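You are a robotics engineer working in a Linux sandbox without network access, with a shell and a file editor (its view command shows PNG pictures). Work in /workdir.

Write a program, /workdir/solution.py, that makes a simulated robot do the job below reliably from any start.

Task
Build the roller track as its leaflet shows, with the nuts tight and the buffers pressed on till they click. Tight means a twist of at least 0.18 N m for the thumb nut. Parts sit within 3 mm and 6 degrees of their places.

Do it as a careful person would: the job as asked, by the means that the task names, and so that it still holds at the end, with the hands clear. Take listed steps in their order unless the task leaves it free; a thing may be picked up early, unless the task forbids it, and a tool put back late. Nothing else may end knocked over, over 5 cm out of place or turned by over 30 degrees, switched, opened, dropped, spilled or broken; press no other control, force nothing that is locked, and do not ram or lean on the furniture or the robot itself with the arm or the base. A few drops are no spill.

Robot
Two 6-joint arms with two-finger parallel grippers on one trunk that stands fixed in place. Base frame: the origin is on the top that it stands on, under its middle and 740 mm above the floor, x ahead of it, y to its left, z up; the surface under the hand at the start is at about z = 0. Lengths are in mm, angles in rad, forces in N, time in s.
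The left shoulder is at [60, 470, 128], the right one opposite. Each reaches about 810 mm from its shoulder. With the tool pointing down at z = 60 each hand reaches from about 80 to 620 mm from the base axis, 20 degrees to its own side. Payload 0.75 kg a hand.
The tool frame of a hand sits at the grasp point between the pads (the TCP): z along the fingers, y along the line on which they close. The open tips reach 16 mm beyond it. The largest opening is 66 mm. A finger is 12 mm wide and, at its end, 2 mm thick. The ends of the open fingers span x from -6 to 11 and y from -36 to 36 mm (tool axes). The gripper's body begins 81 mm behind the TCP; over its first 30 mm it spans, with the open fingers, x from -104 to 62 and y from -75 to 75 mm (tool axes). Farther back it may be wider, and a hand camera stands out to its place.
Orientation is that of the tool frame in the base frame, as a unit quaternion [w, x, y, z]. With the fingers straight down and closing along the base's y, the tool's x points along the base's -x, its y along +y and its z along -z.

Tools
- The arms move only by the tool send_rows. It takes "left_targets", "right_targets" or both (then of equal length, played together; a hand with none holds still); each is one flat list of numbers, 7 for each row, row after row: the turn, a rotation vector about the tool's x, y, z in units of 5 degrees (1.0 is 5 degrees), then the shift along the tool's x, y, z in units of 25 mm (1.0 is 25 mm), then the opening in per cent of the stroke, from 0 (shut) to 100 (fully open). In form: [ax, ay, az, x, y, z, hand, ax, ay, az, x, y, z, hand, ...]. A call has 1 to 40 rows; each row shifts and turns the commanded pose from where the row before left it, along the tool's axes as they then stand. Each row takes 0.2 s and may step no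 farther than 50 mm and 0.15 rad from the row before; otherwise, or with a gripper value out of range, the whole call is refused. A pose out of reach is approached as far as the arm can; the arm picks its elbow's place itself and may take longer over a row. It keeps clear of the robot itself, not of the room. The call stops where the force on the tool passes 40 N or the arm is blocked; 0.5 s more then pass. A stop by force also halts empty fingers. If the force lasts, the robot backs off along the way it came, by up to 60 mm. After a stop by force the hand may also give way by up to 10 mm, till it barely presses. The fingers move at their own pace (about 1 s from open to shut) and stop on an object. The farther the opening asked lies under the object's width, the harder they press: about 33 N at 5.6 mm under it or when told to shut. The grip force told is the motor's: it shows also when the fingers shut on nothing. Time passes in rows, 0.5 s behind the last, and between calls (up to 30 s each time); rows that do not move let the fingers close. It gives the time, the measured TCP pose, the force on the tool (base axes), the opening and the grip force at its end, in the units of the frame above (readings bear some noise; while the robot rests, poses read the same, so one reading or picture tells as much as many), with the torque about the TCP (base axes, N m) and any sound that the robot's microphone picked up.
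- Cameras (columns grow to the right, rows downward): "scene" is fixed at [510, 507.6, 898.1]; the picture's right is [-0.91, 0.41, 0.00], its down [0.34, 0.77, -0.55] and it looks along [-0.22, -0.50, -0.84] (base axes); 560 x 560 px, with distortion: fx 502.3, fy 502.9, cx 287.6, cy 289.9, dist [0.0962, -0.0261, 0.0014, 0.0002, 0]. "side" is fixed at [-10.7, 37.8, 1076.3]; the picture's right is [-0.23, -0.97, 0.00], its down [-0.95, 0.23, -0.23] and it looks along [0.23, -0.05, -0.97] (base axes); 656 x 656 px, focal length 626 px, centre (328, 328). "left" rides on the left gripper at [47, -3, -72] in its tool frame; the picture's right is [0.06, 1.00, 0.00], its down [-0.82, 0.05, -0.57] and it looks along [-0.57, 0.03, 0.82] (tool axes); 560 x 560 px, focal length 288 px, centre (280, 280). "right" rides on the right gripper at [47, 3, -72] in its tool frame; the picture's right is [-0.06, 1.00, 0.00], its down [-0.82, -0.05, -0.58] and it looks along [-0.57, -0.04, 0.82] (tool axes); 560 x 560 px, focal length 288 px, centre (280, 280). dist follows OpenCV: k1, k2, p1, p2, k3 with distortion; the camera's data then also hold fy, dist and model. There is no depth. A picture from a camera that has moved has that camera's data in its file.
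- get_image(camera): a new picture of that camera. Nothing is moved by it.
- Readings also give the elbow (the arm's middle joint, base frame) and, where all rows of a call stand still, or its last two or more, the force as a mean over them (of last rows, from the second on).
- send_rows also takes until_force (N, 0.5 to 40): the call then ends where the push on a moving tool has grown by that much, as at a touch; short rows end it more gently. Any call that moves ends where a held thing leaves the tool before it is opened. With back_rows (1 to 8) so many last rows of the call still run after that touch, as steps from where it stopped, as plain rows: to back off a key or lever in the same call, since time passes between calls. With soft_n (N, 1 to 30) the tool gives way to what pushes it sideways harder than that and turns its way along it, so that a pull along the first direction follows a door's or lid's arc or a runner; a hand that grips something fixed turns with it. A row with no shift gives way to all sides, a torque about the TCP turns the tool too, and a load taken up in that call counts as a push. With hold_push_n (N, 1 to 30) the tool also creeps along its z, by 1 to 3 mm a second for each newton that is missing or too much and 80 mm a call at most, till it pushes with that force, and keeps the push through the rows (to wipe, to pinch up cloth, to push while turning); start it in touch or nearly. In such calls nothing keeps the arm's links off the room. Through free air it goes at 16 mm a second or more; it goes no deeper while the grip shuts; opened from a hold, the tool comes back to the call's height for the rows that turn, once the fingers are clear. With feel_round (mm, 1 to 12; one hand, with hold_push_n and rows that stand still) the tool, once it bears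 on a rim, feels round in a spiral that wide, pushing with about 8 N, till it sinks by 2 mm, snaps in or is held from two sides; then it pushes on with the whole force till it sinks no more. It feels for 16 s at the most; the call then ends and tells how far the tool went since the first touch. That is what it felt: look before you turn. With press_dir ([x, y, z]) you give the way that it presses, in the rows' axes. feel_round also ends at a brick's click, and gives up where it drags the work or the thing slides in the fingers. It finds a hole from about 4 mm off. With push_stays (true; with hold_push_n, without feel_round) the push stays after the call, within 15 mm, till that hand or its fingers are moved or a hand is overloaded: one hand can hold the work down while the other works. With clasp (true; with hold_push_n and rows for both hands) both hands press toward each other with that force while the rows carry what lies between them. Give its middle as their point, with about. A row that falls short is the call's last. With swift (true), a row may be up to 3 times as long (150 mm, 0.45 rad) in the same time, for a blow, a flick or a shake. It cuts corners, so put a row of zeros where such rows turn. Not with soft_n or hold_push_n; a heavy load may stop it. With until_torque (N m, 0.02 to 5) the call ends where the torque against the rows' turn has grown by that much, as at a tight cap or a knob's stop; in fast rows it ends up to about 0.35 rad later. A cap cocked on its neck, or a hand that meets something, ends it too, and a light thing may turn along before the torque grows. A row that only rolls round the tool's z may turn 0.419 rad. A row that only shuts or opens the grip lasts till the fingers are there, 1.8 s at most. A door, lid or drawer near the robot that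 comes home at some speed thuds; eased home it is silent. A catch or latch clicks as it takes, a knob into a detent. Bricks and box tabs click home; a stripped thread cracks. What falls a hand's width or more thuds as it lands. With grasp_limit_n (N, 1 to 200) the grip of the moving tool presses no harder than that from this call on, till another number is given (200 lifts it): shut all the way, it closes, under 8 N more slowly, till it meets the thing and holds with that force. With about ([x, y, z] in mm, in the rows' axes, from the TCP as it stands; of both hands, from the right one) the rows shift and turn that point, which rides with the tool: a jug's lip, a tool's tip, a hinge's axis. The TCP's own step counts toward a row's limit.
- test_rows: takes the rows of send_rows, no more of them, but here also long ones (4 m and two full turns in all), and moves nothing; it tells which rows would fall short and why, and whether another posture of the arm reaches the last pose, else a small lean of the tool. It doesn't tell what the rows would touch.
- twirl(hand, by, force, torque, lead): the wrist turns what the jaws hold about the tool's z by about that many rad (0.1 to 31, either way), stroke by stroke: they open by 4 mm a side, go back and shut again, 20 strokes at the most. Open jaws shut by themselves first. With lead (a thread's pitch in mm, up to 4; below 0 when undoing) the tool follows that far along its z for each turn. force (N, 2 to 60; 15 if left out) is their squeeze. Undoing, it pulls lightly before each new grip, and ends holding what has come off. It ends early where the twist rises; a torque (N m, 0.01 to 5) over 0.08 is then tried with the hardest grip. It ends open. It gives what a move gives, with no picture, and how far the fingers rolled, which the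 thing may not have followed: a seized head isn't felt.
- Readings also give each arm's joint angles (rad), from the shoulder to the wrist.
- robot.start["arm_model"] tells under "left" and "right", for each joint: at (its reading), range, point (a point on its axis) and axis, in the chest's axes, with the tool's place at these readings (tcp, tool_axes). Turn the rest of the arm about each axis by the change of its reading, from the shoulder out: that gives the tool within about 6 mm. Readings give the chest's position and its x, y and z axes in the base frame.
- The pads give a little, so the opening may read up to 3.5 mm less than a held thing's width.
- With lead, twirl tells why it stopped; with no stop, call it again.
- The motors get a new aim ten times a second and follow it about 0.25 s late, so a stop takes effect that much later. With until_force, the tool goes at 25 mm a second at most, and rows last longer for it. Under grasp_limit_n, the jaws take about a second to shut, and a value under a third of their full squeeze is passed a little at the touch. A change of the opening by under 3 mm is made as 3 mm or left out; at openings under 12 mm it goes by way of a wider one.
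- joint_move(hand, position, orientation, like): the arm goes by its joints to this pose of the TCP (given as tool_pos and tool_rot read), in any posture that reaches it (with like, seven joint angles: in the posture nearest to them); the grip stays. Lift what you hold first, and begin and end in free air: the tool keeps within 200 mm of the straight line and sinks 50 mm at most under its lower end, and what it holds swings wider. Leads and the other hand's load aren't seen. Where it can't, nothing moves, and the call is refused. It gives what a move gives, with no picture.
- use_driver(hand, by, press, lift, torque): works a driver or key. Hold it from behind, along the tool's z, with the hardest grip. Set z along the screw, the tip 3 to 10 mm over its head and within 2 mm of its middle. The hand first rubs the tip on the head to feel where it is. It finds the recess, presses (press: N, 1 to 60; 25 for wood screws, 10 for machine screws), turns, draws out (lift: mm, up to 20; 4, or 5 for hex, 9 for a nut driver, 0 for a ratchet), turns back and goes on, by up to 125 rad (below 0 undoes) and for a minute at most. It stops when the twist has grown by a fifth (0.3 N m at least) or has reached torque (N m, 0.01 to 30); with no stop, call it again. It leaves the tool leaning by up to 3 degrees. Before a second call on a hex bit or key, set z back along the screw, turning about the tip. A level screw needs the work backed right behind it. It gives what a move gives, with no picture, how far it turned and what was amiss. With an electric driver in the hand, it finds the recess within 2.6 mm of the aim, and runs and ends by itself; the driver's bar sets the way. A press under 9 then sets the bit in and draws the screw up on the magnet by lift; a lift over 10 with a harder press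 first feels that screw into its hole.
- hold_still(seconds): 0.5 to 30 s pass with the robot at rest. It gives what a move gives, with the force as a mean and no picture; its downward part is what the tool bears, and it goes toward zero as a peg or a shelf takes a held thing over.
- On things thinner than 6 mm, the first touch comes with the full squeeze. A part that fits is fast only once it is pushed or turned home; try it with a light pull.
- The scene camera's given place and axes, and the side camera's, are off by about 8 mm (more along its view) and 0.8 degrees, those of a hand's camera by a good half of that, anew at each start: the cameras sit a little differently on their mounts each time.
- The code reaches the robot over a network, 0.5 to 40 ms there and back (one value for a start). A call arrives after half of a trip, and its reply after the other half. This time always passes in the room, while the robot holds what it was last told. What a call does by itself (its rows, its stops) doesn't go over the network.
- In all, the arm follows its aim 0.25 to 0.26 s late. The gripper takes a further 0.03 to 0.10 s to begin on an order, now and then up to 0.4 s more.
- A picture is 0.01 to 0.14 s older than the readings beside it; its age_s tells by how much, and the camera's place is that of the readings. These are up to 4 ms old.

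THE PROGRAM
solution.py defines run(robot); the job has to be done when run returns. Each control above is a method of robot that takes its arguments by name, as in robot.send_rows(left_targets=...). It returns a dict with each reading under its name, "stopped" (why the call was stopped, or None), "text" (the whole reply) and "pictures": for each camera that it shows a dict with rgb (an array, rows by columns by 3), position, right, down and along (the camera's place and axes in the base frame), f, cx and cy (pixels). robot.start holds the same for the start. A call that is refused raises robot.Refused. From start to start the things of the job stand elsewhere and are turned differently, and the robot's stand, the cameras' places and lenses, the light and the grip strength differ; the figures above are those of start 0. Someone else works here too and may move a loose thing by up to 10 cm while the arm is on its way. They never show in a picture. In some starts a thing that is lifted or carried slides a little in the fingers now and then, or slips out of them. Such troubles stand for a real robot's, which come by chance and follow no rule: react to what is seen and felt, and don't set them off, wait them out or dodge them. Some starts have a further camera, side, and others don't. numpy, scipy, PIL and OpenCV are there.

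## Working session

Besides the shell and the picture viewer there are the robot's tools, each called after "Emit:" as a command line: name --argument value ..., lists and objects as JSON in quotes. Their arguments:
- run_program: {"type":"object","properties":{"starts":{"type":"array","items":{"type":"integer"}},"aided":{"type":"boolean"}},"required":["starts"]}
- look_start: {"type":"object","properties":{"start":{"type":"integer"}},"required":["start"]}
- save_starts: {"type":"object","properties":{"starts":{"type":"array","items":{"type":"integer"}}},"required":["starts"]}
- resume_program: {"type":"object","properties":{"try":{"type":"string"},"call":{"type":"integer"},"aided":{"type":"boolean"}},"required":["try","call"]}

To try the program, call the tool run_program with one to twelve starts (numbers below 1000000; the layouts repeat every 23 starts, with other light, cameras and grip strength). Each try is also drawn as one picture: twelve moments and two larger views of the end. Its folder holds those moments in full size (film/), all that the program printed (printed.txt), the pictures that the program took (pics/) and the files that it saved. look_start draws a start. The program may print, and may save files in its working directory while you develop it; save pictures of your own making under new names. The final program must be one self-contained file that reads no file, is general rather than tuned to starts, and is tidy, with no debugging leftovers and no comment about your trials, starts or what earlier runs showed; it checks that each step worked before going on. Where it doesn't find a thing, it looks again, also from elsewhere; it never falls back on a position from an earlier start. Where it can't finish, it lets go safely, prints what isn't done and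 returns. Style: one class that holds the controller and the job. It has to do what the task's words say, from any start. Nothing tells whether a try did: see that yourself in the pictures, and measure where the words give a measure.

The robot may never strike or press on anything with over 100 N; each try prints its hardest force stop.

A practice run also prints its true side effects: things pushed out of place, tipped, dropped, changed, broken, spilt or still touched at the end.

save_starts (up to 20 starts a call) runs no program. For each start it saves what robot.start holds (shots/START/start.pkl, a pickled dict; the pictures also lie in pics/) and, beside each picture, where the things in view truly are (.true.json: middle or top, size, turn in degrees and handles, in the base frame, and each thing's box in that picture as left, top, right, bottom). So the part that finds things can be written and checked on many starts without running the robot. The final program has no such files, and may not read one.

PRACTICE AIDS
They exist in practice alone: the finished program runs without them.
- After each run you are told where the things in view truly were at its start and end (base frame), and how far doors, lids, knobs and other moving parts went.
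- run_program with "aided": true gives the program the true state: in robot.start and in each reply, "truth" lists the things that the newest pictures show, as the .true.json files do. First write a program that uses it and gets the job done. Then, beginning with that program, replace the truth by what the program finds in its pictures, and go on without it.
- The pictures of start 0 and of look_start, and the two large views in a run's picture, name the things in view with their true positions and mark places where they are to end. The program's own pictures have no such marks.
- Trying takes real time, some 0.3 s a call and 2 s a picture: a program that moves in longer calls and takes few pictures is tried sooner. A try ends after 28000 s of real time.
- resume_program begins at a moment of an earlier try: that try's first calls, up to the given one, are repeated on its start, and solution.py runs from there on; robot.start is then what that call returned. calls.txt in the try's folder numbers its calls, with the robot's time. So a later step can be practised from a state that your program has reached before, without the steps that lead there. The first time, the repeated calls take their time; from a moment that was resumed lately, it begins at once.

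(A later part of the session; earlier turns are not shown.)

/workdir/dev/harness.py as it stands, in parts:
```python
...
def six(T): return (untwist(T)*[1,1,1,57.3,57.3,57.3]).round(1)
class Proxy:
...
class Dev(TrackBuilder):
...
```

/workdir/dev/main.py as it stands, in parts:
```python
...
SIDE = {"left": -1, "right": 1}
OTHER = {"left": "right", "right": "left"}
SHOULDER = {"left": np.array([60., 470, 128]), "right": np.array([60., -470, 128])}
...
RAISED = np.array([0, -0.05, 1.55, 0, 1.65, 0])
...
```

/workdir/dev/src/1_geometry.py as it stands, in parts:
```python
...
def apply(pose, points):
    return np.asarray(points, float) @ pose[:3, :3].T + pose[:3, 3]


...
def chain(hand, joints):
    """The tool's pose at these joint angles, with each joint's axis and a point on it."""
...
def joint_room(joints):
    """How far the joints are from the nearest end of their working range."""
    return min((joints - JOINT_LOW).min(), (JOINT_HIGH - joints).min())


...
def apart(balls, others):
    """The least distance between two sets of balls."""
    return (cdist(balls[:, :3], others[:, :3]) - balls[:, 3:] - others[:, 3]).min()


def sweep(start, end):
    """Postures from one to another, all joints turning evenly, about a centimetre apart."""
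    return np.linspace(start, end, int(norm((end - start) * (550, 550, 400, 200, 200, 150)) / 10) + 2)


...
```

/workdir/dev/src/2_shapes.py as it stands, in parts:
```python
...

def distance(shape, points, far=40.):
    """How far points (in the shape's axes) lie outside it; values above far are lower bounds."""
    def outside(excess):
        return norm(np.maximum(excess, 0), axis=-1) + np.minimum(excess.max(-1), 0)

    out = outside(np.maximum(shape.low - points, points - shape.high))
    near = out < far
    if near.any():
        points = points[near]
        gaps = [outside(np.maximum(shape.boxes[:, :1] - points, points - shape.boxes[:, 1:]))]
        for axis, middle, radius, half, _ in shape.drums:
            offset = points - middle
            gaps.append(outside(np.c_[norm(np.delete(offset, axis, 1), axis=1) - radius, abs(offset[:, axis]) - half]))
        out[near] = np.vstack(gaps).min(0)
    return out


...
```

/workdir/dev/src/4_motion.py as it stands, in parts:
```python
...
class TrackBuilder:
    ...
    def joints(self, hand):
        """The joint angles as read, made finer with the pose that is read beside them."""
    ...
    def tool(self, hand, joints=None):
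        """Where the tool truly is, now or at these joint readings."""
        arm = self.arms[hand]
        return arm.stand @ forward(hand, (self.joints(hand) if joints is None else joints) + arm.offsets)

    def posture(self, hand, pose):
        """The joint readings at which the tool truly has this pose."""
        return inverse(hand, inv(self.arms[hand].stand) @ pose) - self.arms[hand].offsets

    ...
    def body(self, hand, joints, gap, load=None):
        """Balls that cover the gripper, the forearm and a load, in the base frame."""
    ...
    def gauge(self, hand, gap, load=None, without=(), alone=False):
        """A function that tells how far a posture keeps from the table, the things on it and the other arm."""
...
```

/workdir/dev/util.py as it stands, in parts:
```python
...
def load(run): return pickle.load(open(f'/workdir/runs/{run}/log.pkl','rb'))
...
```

```bash
cd /workdir/dev; cat src/5_finding.py src/7_job.py src/9_end.py harness.py mk.sh t4.py ../solution.py
```

```text
    # ---- calibration

    def look(self, hand, masked=True):
        arm = self.arms[hand]
        picture = self.robot.get_image(camera=hand)["pictures"][hand]
        view = make_view(picture, arm.camera, self.reading[hand + "_grip_width"] if masked else None)
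        view.hand, view.joints = hand, self.joints(hand)
        view.pose = self.tool(hand) @ arm.camera
        return view

    def find_mount(self, hand):
        """Find the camera's place on the hand from the fingers' edges at two openings."""
        arm = self.arms[hand]
        pose, doubt = inv(arm.mount), arm.mount_doubt
        for gap in (STROKE, 30):
            self.send(hand, [], gap, rest=1)
            view, outline = self.look(hand, masked=False), finger_outline(self.reading[hand + "_grip_width"])
            fit = locate(view, outline, pose, doubt, tries=3000)
            fit = refine(view, outline, pose, doubt, fit.pose, rounds=((2, 0.6), (2, 0.5)))
            if fit.score > 0.7:
                pose, doubt = fit.pose, inv(inv(doubt) + 2 * fit.information)
        arm.mount, arm.mount_doubt = inv(pose), doubt + np.diag([0.1, 0.05, 0.15, 5e-4, 5e-4, 5e-4]) ** 2
        self.adopt(self.errors)
        self.send(hand, [], STROKE, rest=1)

    def expect(self, view, frame):
        """The frame's pose in a view by the present errors, and how it changes with each of them."""
        def predict(errors):
            offsets, camera, stand = self.model(view.hand, errors)
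            return (inv(stand @ forward(view.hand, view.joints + offsets) @ camera)
                    @ frame @ twist([*errors[36:38], 0, 0, 0, errors[38]]))

        pose = predict(self.errors)
        return pose, np.transpose([untwist(inv(pose) @ predict(self.errors + 1e-4 * one)) / 1e-4 for one in np.eye(39)])

    def adjust(self, views, frame):
        """Fit both arms' errors and the frame's place to all views of it. Gives their covariance."""
        prior = np.diag(([0.02, 0.015, 0.015, 0.06, 0.025, 0.06] + [1] * 6 + [1.5] * 3 + [0.007] * 3) * 2
                        + [25, 25, 0.1]) ** 2
        prior[6:12, 6:12], prior[24:30, 24:30] = self.arms["left"].mount_doubt, self.arms["right"].mount_doubt
        for settled in (False, False, True):
            information, pull = inv(prior), -inv(prior) @ self.errors
            for view in views:
                pose, effect = self.expect(view, frame)
                miss = untwist(inv(pose) @ view.fit.pose)
                weight = inv(inv(view.fit.information + 1e-6 * np.eye(6)) + spread([0.15] * 3 + [6e-4] * 3, inv(pose)))
                weight /= max(1, settled * miss @ weight @ miss / 15)
                information += effect.T @ weight @ effect
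                pull += effect.T @ weight @ miss
            self.adopt(self.errors + np.linalg.solve(information, pull))
        self.frame = frame @ twist([*self.errors[36:38], 0, 0, 0, self.errors[38]])
        return inv(information)

    def vantage(self, hand, point, yaw, pitch, roll, away):
        """A pose from which the camera sees a point, as near to the asked one as the arm reaches safely."""
        clearance, home = self.gauge(hand, STROKE), SHOULDER[hand] * (1, 1, 0) - point * (1, 1, 0)
        for back, less, rise in sorted(grid(range(0, 300, 15), range(0, 40, 8), range(0, 80, 20)),
                                       key=lambda change: change @ (1, 3, 1.5)):
            pose = turn(Z * yaw * DEG) @ turn(Y * (pitch - less) * DEG) @ turn(X * roll * DEG) @ DOWN
            pose = shift(point + home / norm(home) * back + Z * rise) @ pose @ shift(0.42 * away, 0, -0.9 * away)
            if self.room(hand, pose) > 0.02 and clearance(self.posture(hand, pose)) > 10:
                return pose
        raise RuntimeError(f"the {hand} arm can't get a view")

    def heading(self, hand, point):
        return np.arctan2(*(point - SHOULDER[hand])[1::-1]) / DEG

    def spot_frame(self, view, error):
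        """Search a whole view for the frame; error is how far off the camera's pose may be, in mm."""
        fits = []
        for guess in frame_guesses(view):
            pose = inv(view.pose) @ guess
            doubt = spread([8, 8, 0.1, 1e-3, 1e-3, 0.04], np.eye(4)) + spread([error] * 3 + [error / 170] * 3, inv(pose))
            fits.append(locate(view, FRAME, pose, doubt, self.blockers(view, on_frame=guess), tries=3000))
        return max((fit for fit in fits if fit.score > 0.72 and fit.count > 150), key=lambda fit: fit.score, default=None)

    def find_frame(self, hands, error):
        for hand, point, yaw in itertools.product(hands, ((230, -40), (200, 60), (260, -140)), (0, 40)):
            self.park(OTHER[hand])
            self.travel(hand, self.vantage(hand, np.r_[point, 40], yaw * SIDE[hand], 25, 0, 210), STROKE)
            view = self.look(hand)
            fit = self.spot_frame(view, error)
            if fit:
                return upright(view.pose @ fit.pose)
        raise RuntimeError("the frame can't be found")

    def calibrate(self):
        """Learn each arm's true geometry from eight views of the frame. Gives the views, or None if they disagree."""
        frame = self.find_frame(("right", "left"), 5)
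        views, self.errors[36:] = [], 0
        doubt = self.adjust(views, frame)
        for hand in ("right", "left"):
            self.park(OTHER[hand])
            side, middle = SIDE[hand], self.frame[:3, 3] + 40 * Z
            out = self.heading(hand, middle) * side
            for yaw, pitch, roll, away, beyond in (
                    (0, 30, 0, 200, -30), (-20, 5, 15, 130, -40), (10, 20, 25, 130, 40), (out - 60, 20, 10, 150, -70),
                    (out, 25, 0, 190, 0), (out, 0, 0, 130, -20), (out + 50, 10, -15, 140, -50),
                    (out + 50, 20, 25, 130, 30)):
                self.travel(hand, self.vantage(hand, middle + Y * beyond * side, yaw * side, pitch, roll * side, away))
                self.send(hand, [], rest=1)
                view = self.look(hand)
                pose, effect = self.expect(view, frame)
                fit = locate(view, FRAME, pose, 1.5 * effect @ doubt @ effect.T + np.diag([0.3] * 3 + [1e-3] * 3) ** 2,
                             tries=3000)
                view.fit = refine(view, FRAME, fit.pose, 100 * np.eye(6), fit.pose, rounds=((3, 1), (2, 0.6)))
                if view.fit.score > 0.72:
                    views.append(view)
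                    doubt = self.adjust(views, frame)
            if sum(view.hand == hand for view in views) < 6:
                return None
        for view in views:
            view.pose = self.tool(view.hand, view.joints) @ self.arms[view.hand].camera
        return views

    # ---- finding the parts

    def blockers(self, view, without=None, on_frame=None):
        """Shapes that may hide something in a view, posed in the camera's axes: all things, or just the parts that
        would hide the frame if it had the pose on_frame."""
        parts = [part for part in self.parts if part is not without]
        things = [(part.kind.shape, self.place(part) if on_frame is None or part.seat is None or part.hand
                   else on_frame @ part.seat) for part in parts]
        if on_frame is None:
            things += [(FRAME, self.frame)] + [part.holder for part in self.parts if part.holder]
        return [(shape, inv(view.pose) @ pose) for shape, pose in things]

    def fit_part(self, view, name, pose, sigmas, without=None):
        """Fit a part near a pose that is known to these deviations along and about the base's axes."""
        kind, others = KINDS[name], self.blockers(view, without)
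        if name in HOLDERS and not (without and without.holder) and pose[2, 3] < kind.rests[0][1] + 3:
            others.append((HOLDERS[name], inv(view.pose) @ pose))
        fit = locate(view, kind.shape, inv(view.pose) @ pose, spread(sigmas, inv(facing(pose))), others, tries=600)
        fit.good = fit.score > 0.62 and fit.count >= 24 and colour_share(view, kind, fit.pose, others) > 0.7
        fit.range, fit.pose = norm(fit.pose[:3, 3]), view.pose @ fit.pose
        return fit

    def sightings(self, view, name, without=None):
        """All good fits of a kind of part in a view, leaving out what is known to be something else."""
        kind, fits = KINDS[name], []
        known = [(shape, inv(pose)) for shape, pose in self.things(without) if shape is not TRAY]
        for lying, height, size, heights in kind.rests:
            for spot in blobs(from_above(view, kind.colour, heights)[0], size):
                pose = shift(Z * height) @ spot @ lying
                if (self.on_table(pose[:3, 3])
                        and all(distance(shape, apply(back, pose[None, :3, 3]))[0] > 2 for shape, back in known)):
                    swing = np.clip(3 / size[0], 0.02, 0.1) if size[0] > size[1] else 1e-3
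                    fits.append(self.fit_part(view, name, pose, [3, 3, 0.6, 0.004, 0.004, swing], without))
        return [fit for fit in fits if fit.good]

    def on_table(self, point):
        shape, pose = self.fixtures["leaflet"]
        local = apply(inv(pose), point)
        return point[0] > -40 and point[1] < 420 and not (local[0] > -5 and abs(local[1]) < 215 and shape is LEAFLET)

    def find_leaflet(self, views):
        """Fit the leaflet's board, starting from where its white foot meets the table."""
        fits = []
        for view in views:
            white = from_above(view, "white", (0,))[0] & (MAP[..., 0] > 470) & (MAP[..., 0] < 620)
            white = cv2.morphologyEx(white.astype(np.uint8), cv2.MORPH_OPEN, np.ones((9, 2), np.uint8)) > 0
            white &= abs(MAP[..., 1] + 90) < 300
            rows = np.flatnonzero(white.any(1))
            if len(rows) > 60:
                foot = MAP[rows, white[rows].argmax(1)]
                for y in (foot[:, 1].min() + 215, foot[:, 1].max() - 215):
                    pose = shift(np.percentile(foot[:, 0], 30), y, 0) @ LEAFLET_LEAN
                    fit = locate(view, LEAFLET, inv(view.pose) @ pose,
                                 spread([5, 10, 0.5, 0.003, 0.01, 0.04], inv(facing(pose))), self.blockers(view))
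                    fits.append((fit.score * min(fit.count, 80) * (fit.score > 0.6), view.pose @ fit.pose))
        merit, pose = max(fits, key=lambda entry: entry[0], default=(0, None))
        if merit > 25:
            self.fixtures["leaflet"] = LEAFLET, pose

    def glance(self, hand, point, yaw=0):
        """A view from well above of the table round a point."""
        point = np.r_[point[:2], 0]
        self.park(OTHER[hand])
        self.travel(hand, self.vantage(hand, point, self.heading(hand, point) + yaw, 18, 0, 215), STROKE)
        return self.look(hand)

    def take_stock(self, views):
        """List the parts that these views show. Tells whether they are all there."""
        self.parts = []
        self.fixtures.pop("tray", None)
        unseen = self.fixtures.pop("unseen")
        for name in sorted(KINDS, key=lambda name: -KINDS[name].rests[0][2][0]):
            fits = [fit for view in views for fit in self.sightings(view, name)]
            for _ in range(KINDS[name].count):
                if fits:
                    groups = [[fit for fit in fits if norm(fit.pose[:, 3] - one.pose[:, 3]) < 14] for one in fits]
                    group = max(groups, key=lambda group: sum(fit.score - 0.5 for fit in group))
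                    best = max(group, key=lambda fit: fit.score * min(fit.count, 60) ** 0.3 / fit.range ** 0.2)
                    self.parts.append(Record(name=name, kind=KINDS[name], pose=best.pose, seat=None, hand=None, grip=None,
                                             holder=(HOLDERS[name], best.pose) if name in HOLDERS else None, done=False))
                    fits = [fit for fit in fits if distance(KINDS[name].shape,
                                                            apply(inv(best.pose), fit.pose[None, :3, 3]))[0] > 4]
        racked = [part.pose for part in self.parts if "roller" in part.name and part.pose[2, 3] > 18]
        if racked:
            self.fixtures["tray"] = TRAY, shift(*np.mean(racked, 0)[:2, 3], 0) @ facing(upright(racked[0]))
        self.fixtures["unseen"] = unseen
        return len(self.parts) == sum(kind.count for kind in KINDS.values())

    def survey(self, views):
        """Look over the table till all parts are found, from other sides where some are missing."""
        for yaw in (0, 60, -60):
            for hand, points in (("left", ((440, 70), (420, 290), (240, 270))),
                                 ("right", ((120, -60), (130, -230), (290, -250), (450, -80), (480, -260),
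                                            (580, -420), (440, -420), (470, -580), (290, -560), (290, -400)))):
                views += [self.glance(hand, np.array(point), yaw) for point in points]
            self.find_leaflet(views)
            if self.take_stock(views):
                break
        del self.fixtures["unseen"]

    def prepare(self):
        for hand in ("right", "left"):
            self.park(hand)
            self.find_mount(hand)
        views = self.calibrate() or self.calibrate()
        if views is None:
            raise RuntimeError("the arms can't be calibrated")
        self.survey(views)


def run(robot):
    TrackBuilder(robot).build()
"""Development wrapper: logs, overlays, checkpoints."""
import pickle,time,os,sys,traceback,glob
import numpy as np, cv2
import main
from main import *
np.set_printoptions(linewidth=200,suppress=True,precision=2)
LOG=open('log.txt','w',buffering=1)
def log(*a): print(*a,file=LOG)
def six(T): return (untwist(T)*[1,1,1,57.3,57.3,57.3]).round(1)
class Proxy:
    def __init__(s,r): s.r=r;s.n=0;s.start=r.start;s.Refused=r.Refused;s.last=None;s.truth=r.start.get('truth');s.t0=time.time()
    def __getattr__(s,name):
        f=getattr(s.r,name)
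        def g(**k):
            s.n+=1;o=f(**k)
            if name=='get_image': s.last=o['pictures'][k['camera']];s.truth=o.get('truth')
            else:
                extra=[l for l in o['text'].split('\n') if l and not l.startswith(('left_','right_','time:','chest'))]
                if extra or o.get('stopped'): log(f'  [{s.n}] {name}',{a:b for a,b in k.items() if 'targets' not in a},'STOPPED' if o.get('stopped') else '',o.get('stopped') or '',extra)
            return o
        return g
def draw(view,items,rgb,k=1):
    im=np.clip(cv2.resize(rgb[:,:,::-1],None,fx=k,fy=k,interpolation=cv2.INTER_CUBIC)*1.3,0,255).astype(np.uint8)
    for j,(s,T,others) in enumerate(items):
        e=visible_edges(view,s,T,others);t=e.normals[:,::-1]*[1,-1]
        for a,b in zip((e.pixels+.5)*k-.5,t): cv2.line(im,tuple(np.rint((a-b*1.2)*16).astype(int)),tuple(np.rint((a+b*1.2)*16).astype(int)),[(0,0,255),(0,255,0),(255,0,255),(255,255,0)][j%4],1,cv2.LINE_AA,4)
    return im
class Dev(TrackBuilder):
    def state(s):
        d={k:v for k,v in s.__dict__.items() if k not in('robot',)};d['reading']={k:v for k,v in s.reading.items() if k not in('pictures','truth')}
        d['fixtures']={k:(next((n for n in('TRAY','LEAFLET','ROBOT') if getattr(main,n) is sh),sh),p) for k,(sh,p) in s.fixtures.items()}
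        memo={}
        def light(p):
            if id(p) not in memo: memo[id(p)]=Record(**{**p.__dict__,'kind':None,'holder':p.holder and p.holder[1].tolist()})
            return memo[id(p)]
        d['parts']=[light(p) for p in s.parts];d['arms']={h:Record(**{**a.__dict__,'load':a.load and light(a.load)}) for h,a in s.arms.items()}
        return d
    def restore(s,d):
        s.__dict__.update(d);s.fixtures={k:(getattr(main,sh) if isinstance(sh,str) else sh,p) for k,(sh,p) in s.fixtures.items()}
        for p in s.parts: p.kind=KINDS[p.name];p.holder=p.holder and (HOLDERS[p.name],np.array(p.holder))
    def checkpoint(s,tag=''):
        os.makedirs('ck',exist_ok=True);pickle.dump(s.state(),open(f'ck/{s.robot.n}.pkl','wb'));log(f'== checkpoint {s.robot.n} t={s.reading["time"]} real={time.time()-s.robot.t0:.0f} cpu={time.process_time():.0f}',tag)
    def look(s,hand,masked=True):
        v=super().look(hand,masked);v.n=s.robot.n;os.makedirs('v',exist_ok=True);p=s.robot.last
        pickle.dump(dict(png=cv2.imencode('.jpg',p['rgb'],[cv2.IMWRITE_JPEG_QUALITY,98,cv2.IMWRITE_JPEG_SAMPLING_FACTOR,cv2.IMWRITE_JPEG_SAMPLING_FACTOR_444])[1],f=p['f'],cx=p['cx'],cy=p['cy'],hand=hand,joints=v.joints,pose=v.pose,gap=s.reading[hand+'_grip_width'] if masked else None,state=s.state(),truth=s.robot.truth),open(f'v/{v.n}.pkl','wb'))
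        return v
def load_view(run,n,b=None):
    d=pickle.load(open(f'/workdir/runs/{run}/v/{n}.pkl','rb'));rgb=cv2.imdecode(d['png'],1)
    own=b is None
    if own: b=Dev.__new__(Dev);b.restore(d['state'])
    v=make_view(dict(rgb=rgb,f=d['f'],cx=d['cx'],cy=d['cy']),b.arms[d['hand']].camera,d['gap']);v.rgb=rgb;v.hand=d['hand'];v.joints=d['joints'];v.n=n;v.truth=d['truth']
    v.pose=b.tool(v.hand,v.joints)@b.arms[v.hand].camera
    return v,b
def load_ck(run,n):
    b=Dev.__new__(Dev);b.restore(pickle.load(open(f'/workdir/runs/{run}/ck/{n}.pkl','rb')));return b
def compare(b,truth):
    out=[]
    for t in truth:
        c=[b.frame[:3,3]+38*Z] if t['name']=='track frame' else [b.place(p)[:3,3] for p in b.parts if p.name in t['name']]
        d=min((x-t['centre'] for x in c),key=norm,default=None);out.append(f"{t['name'].split()[-1]}{d.round(1) if d is not None else None}")
    return ' '.join(out)
#!/bin/sh
cat /workdir/dev/src/*.py > /workdir/dev/main.py && python -m py_compile /workdir/dev/main.py
from harness import *
class Fake:
    class Refused(Exception): pass
    def __init__(s): s.start=pickle.load(open('/workdir/shots/1/start.pkl','rb'))
b=Dev(Proxy(Fake()))
for h in SIDE:
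    t=time.time();T=b.tool(h,np.r_[.15,RAISED[1:]]);legs=b.route(h,T,66,None);print(six(T),[len(l) for l in legs],[len(paced(h,l)) for l in legs],time.time()-t)
    t=time.time();T=b.vantage(h,np.array([230,-40,40.]),0,25,0,210);print(six(T),time.time()-t);legs=b.route(h,T,66,None);print([len(l) for l in legs],time.time()-t)
for hand, points in (("left", ((440, 70), (420, 290), (240, 270))),("right", ((120, -60), (130, -230), (290, -250), (450, -80), (480, -260),(580, -420), (440, -420), (470, -580), (290, -560), (290, -400)))):
    for p in points:
        p=np.r_[p,0];t=time.time();T=b.vantage(hand,p,b.heading(hand,p),18,0,215);print(p,T[:3,3].round(),T[:3,2],round(time.time()-t,2))
import sys; sys.path.insert(0,'/workdir/dev')
from harness import *
def run(robot):
    b=Dev(Proxy(robot))
    try: b.prepare();b.checkpoint('prepared');log(len(b.parts),b.errors[:36].reshape(6,6)*100);log(compare(b,robot.start['truth']));log(six(b.fixtures['leaflet'][1]));print(len(b.parts))
    except Exception: log(traceback.format_exc());b.checkpoint('failed');print('failed')
```

```bash
cd /workdir/dev; cat > t5.py <<'E'
from harness import *
class Fake:
    class Refused(Exception): pass
    def __init__(s): s.start=pickle.load(open('/workdir/shots/1/start.pkl','rb'))
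b=Dev(Proxy(Fake()))
for h in SIDE:
    goal=np.r_[.15,RAISED[1:]]
    for q in (b.joints(h),goal):
        print(h,q,six(b.tool(h,q)),joint_room(q))
        balls=b.body(h,q,66)
        for k,(sh,p) in b.fixtures.items(): print('  ',k,(distance(sh,apply(inv(p),balls[:,:3]))-balls[:,3]).min())
        elbow = chain(h, q)[2][2];ua=np.c_[np.linspace(SHOULDER[h], elbow, 6)[:4], [50] * 4]
        print('  upper',apart(balls[:-5],ua),'other',apart(balls,b.body(OTHER[h],b.joints(OTHER[h]),66)), b.gauge(h,66)(q))
    print(b.posture(h,b.tool(h,goal)))
    print([round(b.gauge(h,66)(q)) for q in sweep(b.joints(h),goal)])
E
python t5.py
```

```text
left [ 0.   -0.06  1.52 -0.    1.7   0.  ] [ 396.   469.7  267.    -0.  -179.5   -0.3] 0.43099189586797015
   robot 1.194097721987589
   leaflet 254.2421626243531
   unseen 122.8738455737506
  upper 195.30017846834642 other 628.602286123176 1.194097721987589
left [ 0.15 -0.05  1.55  0.    1.65  0.  ] [ 398.2  418.9  252.1  -13.5 -179.    -0.1] 0.48
   robot 4.288270662397906
   leaflet 203.95402238598274
   unseen 108.11501148708695
  upper 196.5590641199974 other 576.4710224428463 4.288270662397906
[ 0.15 -0.05  1.55  0.    1.65 -0.  ]
[1, 2, 2, 3, 3, 3, 4, 4, 4, 4]
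right [ 0.42 -0.05  1.48  0.    1.72  0.42] [ 371.8 -331.4  271.2    0.  -179.5    0.2] 0.41395151193819313
   robot 47.000611759526635
   leaflet 184.37589962503384
   unseen 127.14756217620689
  upper 203.36425950132133 other 628.602286123176 47.000611759526635
right [ 0.15 -0.05  1.55  0.    1.65  0.  ] [ 398.2 -418.9  252.1   13.5 -179.     0.1] 0.48
   robot 4.288270662397906
   leaflet 152.14996570880766
   unseen 108.11501148708695
  upper 196.5590641199974 other 714.4214820330333 4.288270662397906
[ 0.15 -0.05  1.55  0.    1.65 -0.  ]
[47, 48, 50, 51, 52, 54, -2, -1, 0, 0, 1, 2, 2, 3, 3, 4, 4, 4]
```

View /workdir/start0/pics/000_scene.png

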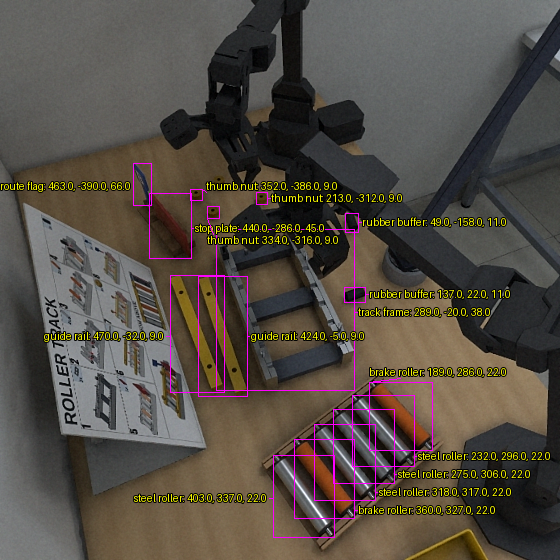

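```bash
cd /workdir/dev; sed -i 's/def distance(shape, points, far=40.):/def distance(shape, points, far=90.):/' src/2_shapes.py; sh mk.sh; python t4.py
```

```text
[ 398.2  418.9  252.1  -13.5 -179.    -0.1] [1, 10, 1] [0, 4, 0] 0.07981371879577637
[ 211.    16.9  248.6   -0.  -155.    -0. ] 0.003746509552001953
[1, 84, 1] 0.09085750579833984
[ 398.2 -418.9  252.1   13.5 -179.     0.1] [1, 18, 1] [0, 5, 0] 0.07005071640014648
[ 229.9  -40.   248.6   -0.  -155.    -0. ] 0.0024209022521972656
[9, 51, 1] 0.1557931900024414
[440  70   0] [392. 121. 206.] [-0.12  0.13 -0.98] 0.0
[420 290   0] [397. 302. 212.] [-0.28  0.14 -0.95] 0.0
[240 270   0] [223. 289. 212.] [-0.21  0.23 -0.95] 0.0
[120 -60   0] [116. -86. 212.] [-0.04 -0.31 -0.95] 0.0
[ 130 -230    0] [ 123. -255.  212.] [-0.09 -0.3  -0.95] 0.0
[ 290 -250    0] [ 271. -268.  212.] [-0.22 -0.21 -0.95] 0.0
[450 -80   0] [ 400. -130.  206.] [-0.12 -0.12 -0.98] 0.0
[ 480 -260    0] [ 457. -272.  212.] [-0.28 -0.14 -0.95] 0.0
[ 580 -420    0] [ 510. -427.  206.] [-0.17 -0.02 -0.98] 0.0
[ 440 -420    0] [ 414. -423.  212.] [-0.31 -0.04 -0.95] 0.0
[ 470 -580    0] [ 445. -573.  212.] [-0.3   0.08 -0.95] 0.0
[ 290 -560    0] [ 266. -550.  212.] [-0.29  0.11 -0.95] 0.0
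[ 290 -400    0] [ 265. -408.  212.] [-0.3  -0.09 -0.95] 0.0
```

Emit:
run_program --starts '[1,5,10]' --aided true

```text
start 1: the program ran to its end; ended at 126 s after 90 calls; force stops 0; side effects: none; picture: runs/008_start1/film.png
truly, at the start (base frame, mm): track frame middle [189.0, -99.0, 38.0], turned -83.0 degrees; steel roller middle [229.0, 248.0, 22.0], turned 20.0 degrees; steel roller middle [311.0, 278.0, 22.0], turned 20.0 degrees; brake roller middle [187.0, 232.0, 22.0], turned 20.0 degrees; steel roller middle [394.0, 308.0, 22.0], turned 20.0 degrees; steel roller middle [270.0, 263.0, 22.0], turned 20.0 degrees; brake roller middle [353.0, 293.0, 22.0], turned 20.0 degrees; guide rail middle [421.0, -63.0, 9.0], turned -90.0 degrees; guide rail middle [491.0, -40.0, 9.0], turned -86.0 degrees; stop plate middle [399.0, -333.0, 45.0], turned -97.0 degrees; route flag middle [386.0, -439.0, 66.0], turned -97.0 degrees; rubber buffer middle [365.0, -146.0, 11.0], turned 29.0 degrees; thumb nut middle [238.0, -417.0, 9.0], turned -23.0 degrees; thumb nut middle [256.0, -488.0, 9.0], turned -133.0 degrees; rubber buffer middle [483.0, -266.0, 11.0], turned -36.0 degrees; thumb nut middle [141.0, -323.0, 9.0], turned -80.0 degrees
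truly, at the end (base frame, mm): track frame middle [189.0, -99.0, 38.0], turned -83.0 degrees; steel roller middle [229.0, 248.0, 22.0], turned 20.0 degrees; steel roller middle [311.0, 278.0, 22.0], turned 20.0 degrees; brake roller middle [187.0, 232.0, 22.0], turned 20.0 degrees; steel roller middle [394.0, 308.0, 22.0], turned 20.0 degrees; steel roller middle [270.0, 263.0, 22.0], turned 20.0 degrees; brake roller middle [353.0, 293.0, 22.0], turned 20.0 degrees; guide rail middle [421.0, -63.0, 9.0], turned -90.0 degrees; guide rail middle [491.0, -40.0, 9.0], turned -86.0 degrees; stop plate middle [399.0, -333.0, 45.0], turned -97.0 degrees; route flag middle [386.0, -439.0, 66.0], turned -97.0 degrees; rubber buffer middle [365.0, -146.0, 11.0], turned 29.0 degrees; thumb nut middle [238.0, -417.0, 9.0], turned -23.0 degrees; thumb nut middle [256.0, -488.0, 9.0], turned -133.0 degrees; rubber buffer middle [483.0, -266.0, 11.0], turned -36.0 degrees; thumb nut middle [141.0, -323.0, 9.0], turned -80.0 degrees
16

start 5: the program ran to its end; ended at 129 s after 90 calls; force stops 0; side effects: none; picture: runs/008_start5/film.png
truly, at the start (base frame, mm): track frame middle [207.0, -32.0, 38.0], turned 114.0 degrees; steel roller middle [312.0, 288.0, 22.0], turned 18.0 degrees; steel roller middle [396.0, 315.0, 22.0], turned 18.0 degrees; brake roller middle [270.0, 275.0, 22.0], turned 18.0 degrees; steel roller middle [479.0, 341.0, 22.0], turned 18.0 degrees; steel roller middle [354.0, 301.0, 22.0], turned 18.0 degrees; brake roller middle [437.0, 328.0, 22.0], turned 18.0 degrees; guide rail middle [405.0, 1.0, 9.0], turned -94.0 degrees; guide rail middle [462.0, 16.0, 9.0], turned -88.0 degrees; stop plate middle [432.0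, -263.0, 45.0], turned -94.0 degrees; route flag middle [424.0, -369.0, 66.0], turned -94.0 degrees; rubber buffer middle [350.0, -365.0, 11.0], turned 57.0 degrees; thumb nut middle [225.0, -343.0, 9.0], turned -153.0 degrees; thumb nut middle [150.0, -366.0, 9.0], turned 21.0 degrees; rubber buffer middle [213.0, -285.0, 11.0], turned 44.0 degrees; thumb nut middle [517.0, -452.0, 9.0], turned -127.0 degrees
truly, at the end (base frame, mm): track frame middle [207.0, -32.0, 38.0], turned 114.0 degrees; steel roller middle [312.0, 288.0, 22.0], turned 18.0 degrees; steel roller middle [396.0, 315.0, 22.0], turned 18.0 degrees; brake roller middle [270.0, 275.0, 22.0], turned 18.0 degrees; steel roller middle [479.0, 341.0, 22.0], turned 18.0 degrees; steel roller middle [354.0, 301.0, 22.0], turned 18.0 degrees; brake roller middle [437.0, 328.0, 22.0], turned 18.0 degrees; guide rail middle [405.0, 1.0, 9.0], turned -94.0 degrees; guide rail middle [462.0, 16.0, 9.0], turned -88.0 degrees; stop plate middle [432.0, -263.0, 45.0], turned -94.0 degrees; route flag middle [424.0, -369.0, 66.0], turned -94.0 degrees; rubber buffer middle [350.0, -365.0, 11.0], turned 57.0 degrees; thumb nut middle [225.0, -343.0, 9.0], turned -153.0 degrees; thumb nut middle [150.0, -366.0, 9.0], turned 21.0 degrees; rubber buffer middle [213.0, -285.0, 11.0], turned 44.0 degrees; thumb nut middle [517.0, -452.0, 9.0], turned -127.0 degrees
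16

start 10: the program ran to its end; ended at 122 s after 85 calls; force stops 1, the hardest at 40 N; side effects: none; picture: runs/008_start10/film.png
truly, at the start (base frame, mm): track frame middle [261.0, 46.0, 38.0], turned -88.0 degrees; steel roller middle [253.0, 347.0, 22.0], turned -6.0 degrees; steel roller middle [340.0, 339.0, 22.0], turned -6.0 degrees; brake roller middle [209.0, 352.0, 22.0], turned -6.0 degrees; steel roller middle [428.0, 330.0, 22.0], turned -6.0 degrees; steel roller middle [296.0, 343.0, 22.0], turned -6.0 degrees; brake roller middle [384.0, 334.0, 22.0], turned -6.0 degrees; guide rail middle [393.0, 82.0, 9.0], turned -89.0 degrees; guide rail middle [480.0, 12.0, 9.0], turned -83.0 degrees; stop plate middle [446.0, -215.0, 45.0], turned -74.0 degrees; route flag middle [475.0, -318.0, 66.0], turned -74.0 degrees; rubber buffer middle [460.0, -381.0, 11.0], turned 12.0 degrees; thumb nut middle [524.0, -416.0, 9.0], turned 14.0 degrees; thumb nut middle [81.0, 15.0, 9.0], turned -106.0 degrees; rubber buffer middle [163.0, -244.0, 11.0], turned 70.0 degrees; thumb nut middle [284.0, -272.0, 9.0], turned 122.0 degrees
truly, at the end (base frame, mm): track frame middle [261.0, 46.0, 38.0], turned -88.0 degrees; steel roller middle [253.0, 347.0, 22.0], turned -6.0 degrees; steel roller middle [340.0, 339.0, 22.0], turned -6.0 degrees; brake roller middle [209.0, 352.0, 22.0], turned -6.0 degrees; steel roller middle [428.0, 330.0, 22.0], turned -6.0 degrees; steel roller middle [296.0, 343.0, 22.0], turned -6.0 degrees; brake roller middle [384.0, 334.0, 22.0], turned -6.0 degrees; guide rail middle [393.0, 82.0, 9.0], turned -89.0 degrees; guide rail middle [480.0, 12.0, 9.0], turned -83.0 degrees; stop plate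 middle [446.0, -215.0, 45.0], turned -74.0 degrees; route flag middle [475.0, -318.0, 66.0], turned -74.0 degrees; rubber buffer middle [460.0, -381.0, 11.0], turned 12.0 degrees; thumb nut middle [524.0, -416.0, 9.0], turned 14.0 degrees; thumb nut middle [81.0, 15.0, 9.0], turned -106.0 degrees; rubber buffer middle [163.0, -244.0, 11.0], turned 70.0 degrees; thumb nut middle [284.0, -272.0, 9.0], turned 122.0 degrees
failed
```

```bash
cd /workdir/runs; for s in 1 5 10; do echo "--- $s"; cat 008_start$s/log.txt | cut -c1-400; done
```

```text
--- 1
  [1] send_rows {}   ["right joints allow a turn about the tool's z of: [2.967, -2.967]"]
  [2] send_rows {}   ["right joints allow a turn about the tool's z of: [2.967, -2.967]"]
  [4] send_rows {}   ["right joints allow a turn about the tool's z of: [2.967, -2.967]"]
  [6] send_rows {}   ["right joints allow a turn about the tool's z of: [2.967, -2.967]"]
  [7] send_rows {}   ["left joints allow a turn about the tool's z of: [2.967, -2.967]"]
  [8] send_rows {}   ["left joints allow a turn about the tool's z of: [2.967, -2.967]"]
  [10] send_rows {}   ["left joints allow a turn about the tool's z of: [2.967, -2.967]"]
  [12] send_rows {}   ["left joints allow a turn about the tool's z of: [2.967, -2.967]"]
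  [13] send_rows {}   ["right joints allow a turn about the tool's z of: [1.745, -4.189]"]
  [15] send_rows {}   ["right joints allow a turn about the tool's z of: [1.92, -4.014]"]
  [16] send_rows {}   ["right joints allow a turn about the tool's z of: [1.92, -4.014]"]
  [18] send_rows {}   ["right joints allow a turn about the tool's z of: [1.222, -4.712]"]
  [19] send_rows {}   ["right joints allow a turn about the tool's z of: [1.222, -4.712]"]
  [21] send_rows {}   ["right joints allow a turn about the tool's z of: [2.094, -3.84]"]
  [22] send_rows {}   ["right joints allow a turn about the tool's z of: [2.094, -3.84]"]
  [24] send_rows {}   ["right joints allow a turn about the tool's z of: [2.269, -3.84]"]
  [25] send_rows {}   ["right joints allow a turn about the tool's z of: [2.269, -3.84]"]
  [27] send_rows {}   ["right joints allow a turn about the tool's z of: [2.967, -3.142]"]
  [28] send_rows {}   ["right joints allow a turn about the tool's z of: [2.967, -3.142]"]
  [30] send_rows {}   ["right joints allow a turn about the tool's z of: [2.967, -3.142]"]
  [31] send_rows {}   ["right joints allow a turn about the tool's z of: [2.967, -3.142]"]
  [33] send_rows {}   ["right joints allow a turn about the tool's z of: [3.491, -2.443]"]
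  [34] send_rows {}   ["right joints allow a turn about the tool's z of: [3.491, -2.443]"]
  [36] send_rows {}   ["right joints allow a turn about the tool's z of: [3.84, -2.094]"]
  [37] send_rows {}   ["right joints allow a turn about the tool's z of: [3.84, -2.094]"]
  [39] send_rows {}   ["right joints allow a turn about the tool's z of: [2.967, -2.967]"]
  [40] send_rows {}   ["left joints allow a turn about the tool's z of: [4.189, -1.745]"]
  [41] send_rows {}   ["left joints allow a turn about the tool's z of: [4.189, -1.745]"]
  [43] send_rows {}   ["left joints allow a turn about the tool's z of: [4.712, -1.222]"]
  [44] send_rows {}   ["left joints allow a turn about the tool's z of: [4.712, -1.222]"]
  [46] send_rows {}   ["left joints allow a turn about the tool's z of: [4.014, -1.92]"]
  [47] send_rows {}   ["left joints allow a turn about the tool's z of: [4.014, -1.92]"]
  [49] send_rows {}   ["left joints allow a turn about the tool's z of: [3.84, -2.094]"]
  [50] send_rows {}   ["left joints allow a turn about the tool's z of: [3.84, -2.094]"]
  [52] send_rows {}   ["left joints allow a turn about the tool's z of: [2.967, -2.967]"]
  [53] send_rows {}   ["left joints allow a turn about the tool's z of: [2.967, -2.967]"]
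  [55] send_rows {}   ["left joints allow a turn about the tool's z of: [2.967, -2.967]"]
  [56] send_rows {}   ["left joints allow a turn about the tool's z of: [2.967, -2.967]"]
  [58] send_rows {}   ["left joints allow a turn about the tool's z of: [2.269, -3.84]"]
  [59] send_rows {}   ["left joints allow a turn about the tool's z of: [2.269, -3.84]"]
  [61] send_rows {}   ["left joints allow a turn about the tool's z of: [1.92, -4.014]"]
  [62] send_rows {}   ["left joints allow a turn about the tool's z of: [1.92, -4.014]"]
  [64] send_rows {}   ["left joints allow a turn about the tool's z of: [2.967, -2.967]"]
  [66] send_rows {}   ["left joints allow a turn about the tool's z of: [2.967, -2.967]"]
  [68] send_rows {}   ["left joints allow a turn about the tool's z of: [2.967, -2.967]"]
  [70] send_rows {}   ["left joints allow a turn about the tool's z of: [2.967, -2.967]"]
  [71] send_rows {}   ["right joints allow a turn about the tool's z of: [2.967, -3.142]"]
  [73] send_rows {}   ["right joints allow a turn about the tool's z of: [2.967, -3.142]"]
  [75] send_rows {}   ["right joints allow a turn about the tool's z of: [2.967, -3.142]"]
  [77] send_rows {}   ["right joints allow a turn about the tool's z of: [2.967, -3.142]"]
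  [79] send_rows {}   ["right joints allow a turn about the tool's z of: [2.967, -3.142]"]
  [81] send_rows {}   ["right joints allow a turn about the tool's z of: [2.967, -3.142]"]
  [83] send_rows {}   ["right joints allow a turn about the tool's z of: [2.967, -3.142]"]
  [85] send_rows {}   ["right joints allow a turn about the tool's z of: [2.967, -2.967]"]
  [87] send_rows {}   ["right joints allow a turn about the tool's z of: [2.967, -2.967]"]
  [89] send_rows {}   ["right joints allow a turn about the tool's z of: [2.967, -2.967]"]
== checkpoint 90 t=125.7 real=154 cpu=44 prepared
16 [[   0.67    0.6     0.29   -3.03   -0.77    1.85]
 [  -0.11   -2.49    9.31    0.27    0.02    0.13]
 [   7.76 -135.46    8.55    0.05   -0.59   -0.08]
 [   2.09   -0.02   -0.18   -6.46   -1.19   -8.1 ]
 [  -2.9     2.57   16.52   -0.3     0.02   -0.16]
 [ -14.76  134.47  -14.19   -0.54    0.1     0.26]]
frame[ 1.8 -0.4  0. ] roller[ 0.7 -0.5 -0.1] roller[-40.4 -16.2  -0.3] roller[1.3 0.5 0.2] roller[-123.4  -46.2   -0.3] roller[ 0.6 -1.2 -0.3] roller[0.5 0.1 0.2] rail[ 2.1 -0.2 -0.1] rail[ 2.5  0.1 -0.1] plate[2.5 0.9 0. ] flag[ 2.7  0.1 -0.4] buffer[ 2.6  0.1 -0.1] nut[ 2.2 -0.2 -0.1] nut[ 2.6 -1.  -0.1] buffer[2.1 0.3 0.1] nut[ 2.2 -0.2 -0.1]
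[540.2 -79.2  -0.   -0.   28.6   0.1]
--- 5
  [1] send_rows {}   ["right joints allow a turn about the tool's z of: [2.967, -2.967]"]
  [2] send_rows {}   ["right joints allow a turn about the tool's z of: [2.967, -2.967]"]
  [4] send_rows {}   ["right joints allow a turn about the tool's z of: [2.967, -2.967]"]
  [6] send_rows {}   ["right joints allow a turn about the tool's z of: [2.967, -2.967]"]
  [7] send_rows {}   ["left joints allow a turn about the tool's z of: [2.967, -2.967]"]
  [8] send_rows {}   ["left joints allow a turn about the tool's z of: [2.967, -2.967]"]
  [10] send_rows {}   ["left joints allow a turn about the tool's z of: [2.967, -2.967]"]
  [12] send_rows {}   ["left joints allow a turn about the tool's z of: [2.967, -2.967]"]
  [13] send_rows {}   ["right joints allow a turn about the tool's z of: [1.745, -4.189]"]
  [15] send_rows {}   ["right joints allow a turn about the tool's z of: [1.92, -4.189]"]
  [16] send_rows {}   ["right joints allow a turn about the tool's z of: [1.92, -4.189]"]
  [18] send_rows {}   ["right joints allow a turn about the tool's z of: [1.396, -4.538]"]
  [19] send_rows {}   ["right joints allow a turn about the tool's z of: [1.396, -4.538]"]
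  [21] send_rows {}   ["right joints allow a turn about the tool's z of: [2.269, -3.665]"]
  [22] send_rows {}   ["right joints allow a turn about the tool's z of: [2.269, -3.665]"]
  [24] send_rows {}   ["right joints allow a turn about the tool's z of: [2.269, -3.665]"]
  [25] send_rows {}   ["right joints allow a turn about the tool's z of: [2.269, -3.665]"]
  [27] send_rows {}   ["right joints allow a turn about the tool's z of: [3.142, -2.967]"]
  [28] send_rows {}   ["right joints allow a turn about the tool's z of: [3.142, -2.967]"]
  [30] send_rows {}   ["right joints allow a turn about the tool's z of: [3.142, -2.967]"]
  [31] send_rows {}   ["right joints allow a turn about the tool's z of: [3.142, -2.967]"]
  [33] send_rows {}   ["right joints allow a turn about the tool's z of: [3.84, -2.269]"]
  [34] send_rows {}   ["right joints allow a turn about the tool's z of: [3.84, -2.269]"]
  [36] send_rows {}   ["right joints allow a turn about the tool's z of: [4.014, -1.92]"]
  [37] send_rows {}   ["right joints allow a turn about the tool's z of: [4.014, -1.92]"]
  [39] send_rows {}   ["right joints allow a turn about the tool's z of: [2.967, -2.967]"]
  [40] send_rows {}   ["left joints allow a turn about the tool's z of: [4.189, -1.745]"]
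  [41] send_rows {}   ["left joints allow a turn about the tool's z of: [4.189, -1.745]"]
  [43] send_rows {}   ["left joints allow a turn about the tool's z of: [4.712, -1.222]"]
  [44] send_rows {}   ["left joints allow a turn about the tool's z of: [4.712, -1.222]"]
  [46] send_rows {}   ["left joints allow a turn about the tool's z of: [3.84, -2.094]"]
  [47] send_rows {}   ["left joints allow a turn about the tool's z of: [3.84, -2.094]"]
  [49] send_rows {}   ["left joints allow a turn about the tool's z of: [3.84, -2.094]"]
  [50] send_rows {}   ["left joints allow a turn about the tool's z of: [3.84, -2.094]"]
  [52] send_rows {}   ["left joints allow a turn about the tool's z of: [2.967, -2.967]"]
  [53] send_rows {}   ["left joints allow a turn about the tool's z of: [2.967, -2.967]"]
  [55] send_rows {}   ["left joints allow a turn about the tool's z of: [2.967, -2.967]"]
  [56] send_rows {}   ["left joints allow a turn about the tool's z of: [2.967, -2.967]"]
  [58] send_rows {}   ["left joints allow a turn about the tool's z of: [2.269, -3.665]"]
  [59] send_rows {}   ["left joints allow a turn about the tool's z of: [2.269, -3.665]"]
  [61] send_rows {}   ["left joints allow a turn about the tool's z of: [1.92, -4.014]"]
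  [62] send_rows {}   ["left joints allow a turn about the tool's z of: [1.92, -4.014]"]
  [64] send_rows {}   ["left joints allow a turn about the tool's z of: [2.967, -2.967]"]
  [66] send_rows {}   ["left joints allow a turn about the tool's z of: [2.967, -2.967]"]
  [68] send_rows {}   ["left joints allow a turn about the tool's z of: [2.967, -2.967]"]
  [70] send_rows {}   ["left joints allow a turn about the tool's z of: [2.967, -2.967]"]
  [71] send_rows {}   ["right joints allow a turn about the tool's z of: [3.142, -2.967]"]
  [73] send_rows {}   ["right joints allow a turn about the tool's z of: [3.142, -2.967]"]
  [75] send_rows {}   ["right joints allow a turn about the tool's z of: [3.142, -2.967]"]
  [77] send_rows {}   ["right joints allow a turn about the tool's z of: [3.142, -2.967]"]
  [79] send_rows {}   ["right joints allow a turn about the tool's z of: [3.142, -2.967]"]
  [81] send_rows {}   ["right joints allow a turn about the tool's z of: [3.142, -2.967]"]
  [83] send_rows {}   ["right joints allow a turn about the tool's z of: [3.142, -2.967]"]
  [85] send_rows {}   ["right joints allow a turn about the tool's z of: [3.142, -2.967]"]
  [87] send_rows {}   ["right joints allow a turn about the tool's z of: [3.142, -2.967]"]
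  [89] send_rows {}   ["right joints allow a turn about the tool's z of: [3.142, -2.967]"]
== checkpoint 90 t=129.1 real=150 cpu=41 prepared
16 [[   3.19    0.39    0.16  -10.62   -2.22   -2.68]
 [   2.03   -1.19    8.79    0.24    0.09    0.13]
 [ -28.64 -253.5  -128.95   -0.01   -0.14   -0.39]
 [  -1.22    0.89    0.06    1.84    0.6     7.17]
 [   3.32    0.59    1.39   -0.18   -0.     -0.1 ]
 [  28.3   255.48   12.8    -0.27   -1.19   -0.15]]
frame[2.2 2.9 0. ] roller[ 1.6  2.3 -0.3] roller[-35.8 -13.7  -8.1] roller[1.6 2.6 0. ] roller[-118.8  -39.7   -8.1] roller[ 6.2  0.3 -8.1] roller[ 2.4  1.6 -0.4] rail[ 2.3  1.3 -0.1] rail[ 2.4  1.8 -0.4] plate[ 0.4  0.9 -0. ] flag[ 0.2  0.7 -0.3] buffer[-0.4  0.3 -0. ] nut[ 0.2  1.9 -0. ] nut[-1.4  2.9 -0.2] buffer[ 0.4  2.4 -0. ] nut[-1.1 -0.2 -0.1]
[530.3 -51.5  -0.   -0.1  28.7   0.5]
--- 10
  [1] send_rows {}   ["right joints allow a turn about the tool's z of: [2.967, -2.967]"]
  [2] send_rows {}   ["right joints allow a turn about the tool's z of: [2.967, -2.967]"]
  [4] send_rows {}   ["right joints allow a turn about the tool's z of: [2.967, -2.967]"]
  [6] send_rows {}   ["right joints allow a turn about the tool's z of: [2.967, -2.967]"]
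  [7] send_rows {}   ["left joints allow a turn about the tool's z of: [2.967, -2.967]"]
  [8] send_rows {}   ["left joints allow a turn about the tool's z of: [2.967, -2.967]"]
  [10] send_rows {}   ["left joints allow a turn about the tool's z of: [2.967, -2.967]"]
  [12] send_rows {}   ["left joints allow a turn about the tool's z of: [2.967, -2.967]"]
  [13] send_rows {}   ["right joints allow a turn about the tool's z of: [1.745, -4.189]"]
  [15] send_rows {}   ["right joints allow a turn about the tool's z of: [1.745, -4.189]"]
  [16] send_rows {}   ["right joints allow a turn about the tool's z of: [1.745, -4.189]"]
  [18] send_rows {}   ["right joints allow a turn about the tool's z of: [1.396, -4.538]"]
  [19] send_rows {}   ["right joints allow a turn about the tool's z of: [1.396, -4.538]"]
  [21] send_rows {}   ["right joints allow a turn about the tool's z of: [2.094, -3.84]"]
  [22] send_rows {}   ["right joints allow a turn about the tool's z of: [2.094, -3.84]"]
  [24] send_rows {}   ["right joints allow a turn about the tool's z of: [2.094, -3.84]"]
  [25] send_rows {}   ["right joints allow a turn about the tool's z of: [2.094, -3.84]"]
  [27] send_rows {}   ["right joints allow a turn about the tool's z of: [2.967, -2.967]"]
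  [28] send_rows {}   ["right joints allow a turn about the tool's z of: [2.967, -2.967]"]
  [30] send_rows {}   ["right joints allow a turn about the tool's z of: [3.142, -2.967]"]
  [31] send_rows {}   ["right joints allow a turn about the tool's z of: [3.142, -2.967]"]
  [33] send_rows {}   ["right joints allow a turn about the tool's z of: [3.84, -2.094]"]
  [34] send_rows {}   ["right joints allow a turn about the tool's z of: [3.84, -2.094]"]
  [36] send_rows {}   ["right joints allow a turn about the tool's z of: [4.014, -1.92]"]
  [37] send_rows {}   ["right joints allow a turn about the tool's z of: [4.014, -1.92]"]
  [39] send_rows {}   ["right joints allow a turn about the tool's z of: [2.967, -2.967]"]
  [40] send_rows {}   ["left joints allow a turn about the tool's z of: [4.014, -1.92]"]
  [41] send_rows {}   ["left joints allow a turn about the tool's z of: [4.014, -1.92]"]
  [43] send_rows {}   ["left joints allow a turn about the tool's z of: [4.363, -1.571]"]
  [44] send_rows {}   ["left joints allow a turn about the tool's z of: [4.363, -1.571]"]
  [46] send_rows {}   ["left joints allow a turn about the tool's z of: [3.665, -2.269]"]
  [47] send_rows {}   ["left joints allow a turn about the tool's z of: [3.665, -2.269]"]
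  [49] send_rows {}   ["left joints allow a turn about the tool's z of: [3.665, -2.269]"]
  [50] send_rows {}   ["left joints allow a turn about the tool's z of: [3.665, -2.269]"]
  [52] send_rows {}   ["left joints allow a turn about the tool's z of: [2.967, -2.967]"]
  [53] send_rows {}   ["left joints allow a turn about the tool's z of: [2.967, -2.967]"]
  [55] send_rows {}   ["left joints allow a turn about the tool's z of: [2.967, -2.967]"]
  [56] send_rows {}   ["left joints allow a turn about the tool's z of: [2.967, -2.967]"]
  [58] send_rows {}   ["left joints allow a turn about the tool's z of: [2.269, -3.665]"]
  [59] send_rows {}   ["left joints allow a turn about the tool's z of: [2.269, -3.665]"]
  [61] send_rows {}   ["left joints allow a turn about the tool's z of: [1.92, -4.014]"]
  [62] send_rows {}   ["left joints allow a turn about the tool's z of: [1.92, -4.014]"]
  [64] send_rows {}   ["left joints allow a turn about the tool's z of: [2.967, -2.967]"]
  [66] send_rows {}   ["left joints allow a turn about the tool's z of: [2.967, -2.967]"]
  [68] send_rows {}   ["left joints allow a turn about the tool's z of: [2.967, -2.967]"]
  [70] send_rows {}   ["left joints allow a turn about the tool's z of: [2.967, -2.967]"]
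  [71] send_rows {}   ["right joints allow a turn about the tool's z of: [2.967, -2.967]"]
  [73] send_rows {}   ["right joints allow a turn about the tool's z of: [2.967, -2.967]"]
  [75] send_rows {}   ["right joints allow a turn about the tool's z of: [2.967, -2.967]"]
  [77] send_rows {}   ["right joints allow a turn about the tool's z of: [2.967, -2.967]"]
  [79] send_rows {}   ["right joints allow a turn about the tool's z of: [2.967, -2.967]"]
  [81] send_rows {}   ["right joints allow a turn about the tool's z of: [3.142, -2.967]"]
  [83] send_rows {}   ["right joints allow a turn about the tool's z of: [3.142, -2.967]"]
  [85] send_rows {} STOPPED stopped in row 7 (right hand): the force on the tool passed its limit at 40 N (the readings are from after the stop); the commanded pose is now the measured one ["right joints allow a turn about the tool's z of: [2.967, -2.967]", 'stops so far: 1, the hardest at 40 N', 'stopped in row 7 (right hand): the force on the tool passed its limit at 40 N (the readings are from 
Traceback (most recent call last):
  File "solution.py", line 5, in run
    try: b.prepare();b.checkpoint('prepared');log(len(b.parts),b.errors[:36].reshape(6,6)*100);log(compare(b,robot.start['truth']));log(six(b.fixtures['leaflet'][1]));print(len(b.parts))
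         ~~~~~~~~~^^
  File "/workdir/dev/main.py", line 1029, in prepare
    self.survey(views)
    ~~~~~~~~~~~^^^^^^^
  File "/workdir/dev/main.py", line 1016, in survey
    views += [self.glance(hand, np.array(point), yaw) for point in points]
              ~~~~~~~~~~~^^^^^^^^^^^^^^^^^^^^^^^^^^^^
  File "/workdir/dev/main.py", line 985, in glance
    self.travel(hand, self.vantage(hand, point, self.heading(hand, point) + yaw, 18, 0, 215), STROKE)
    ~~~~~~~~~~~^^^^^^^^^^^^^^^^^^^^^^^^^^^^^^^^^^^^^^^^^^^^^^^^^^^^^^^^^^^^^^^^^^^^^^^^^^^^^^^^^^^^^^
  File "/workdir/dev/main.py", line 800, in travel
    raise RuntimeError(f"the {hand} arm was stopped: {stopped}")
RuntimeError: the right arm was stopped: stopped in row 7 (right hand): the force on the tool passed its limit at 40 N (the readings are from after the stop); the commanded pose is now the measured one

== checkpoint 85 t=121.8 real=125 cpu=19 failed
```

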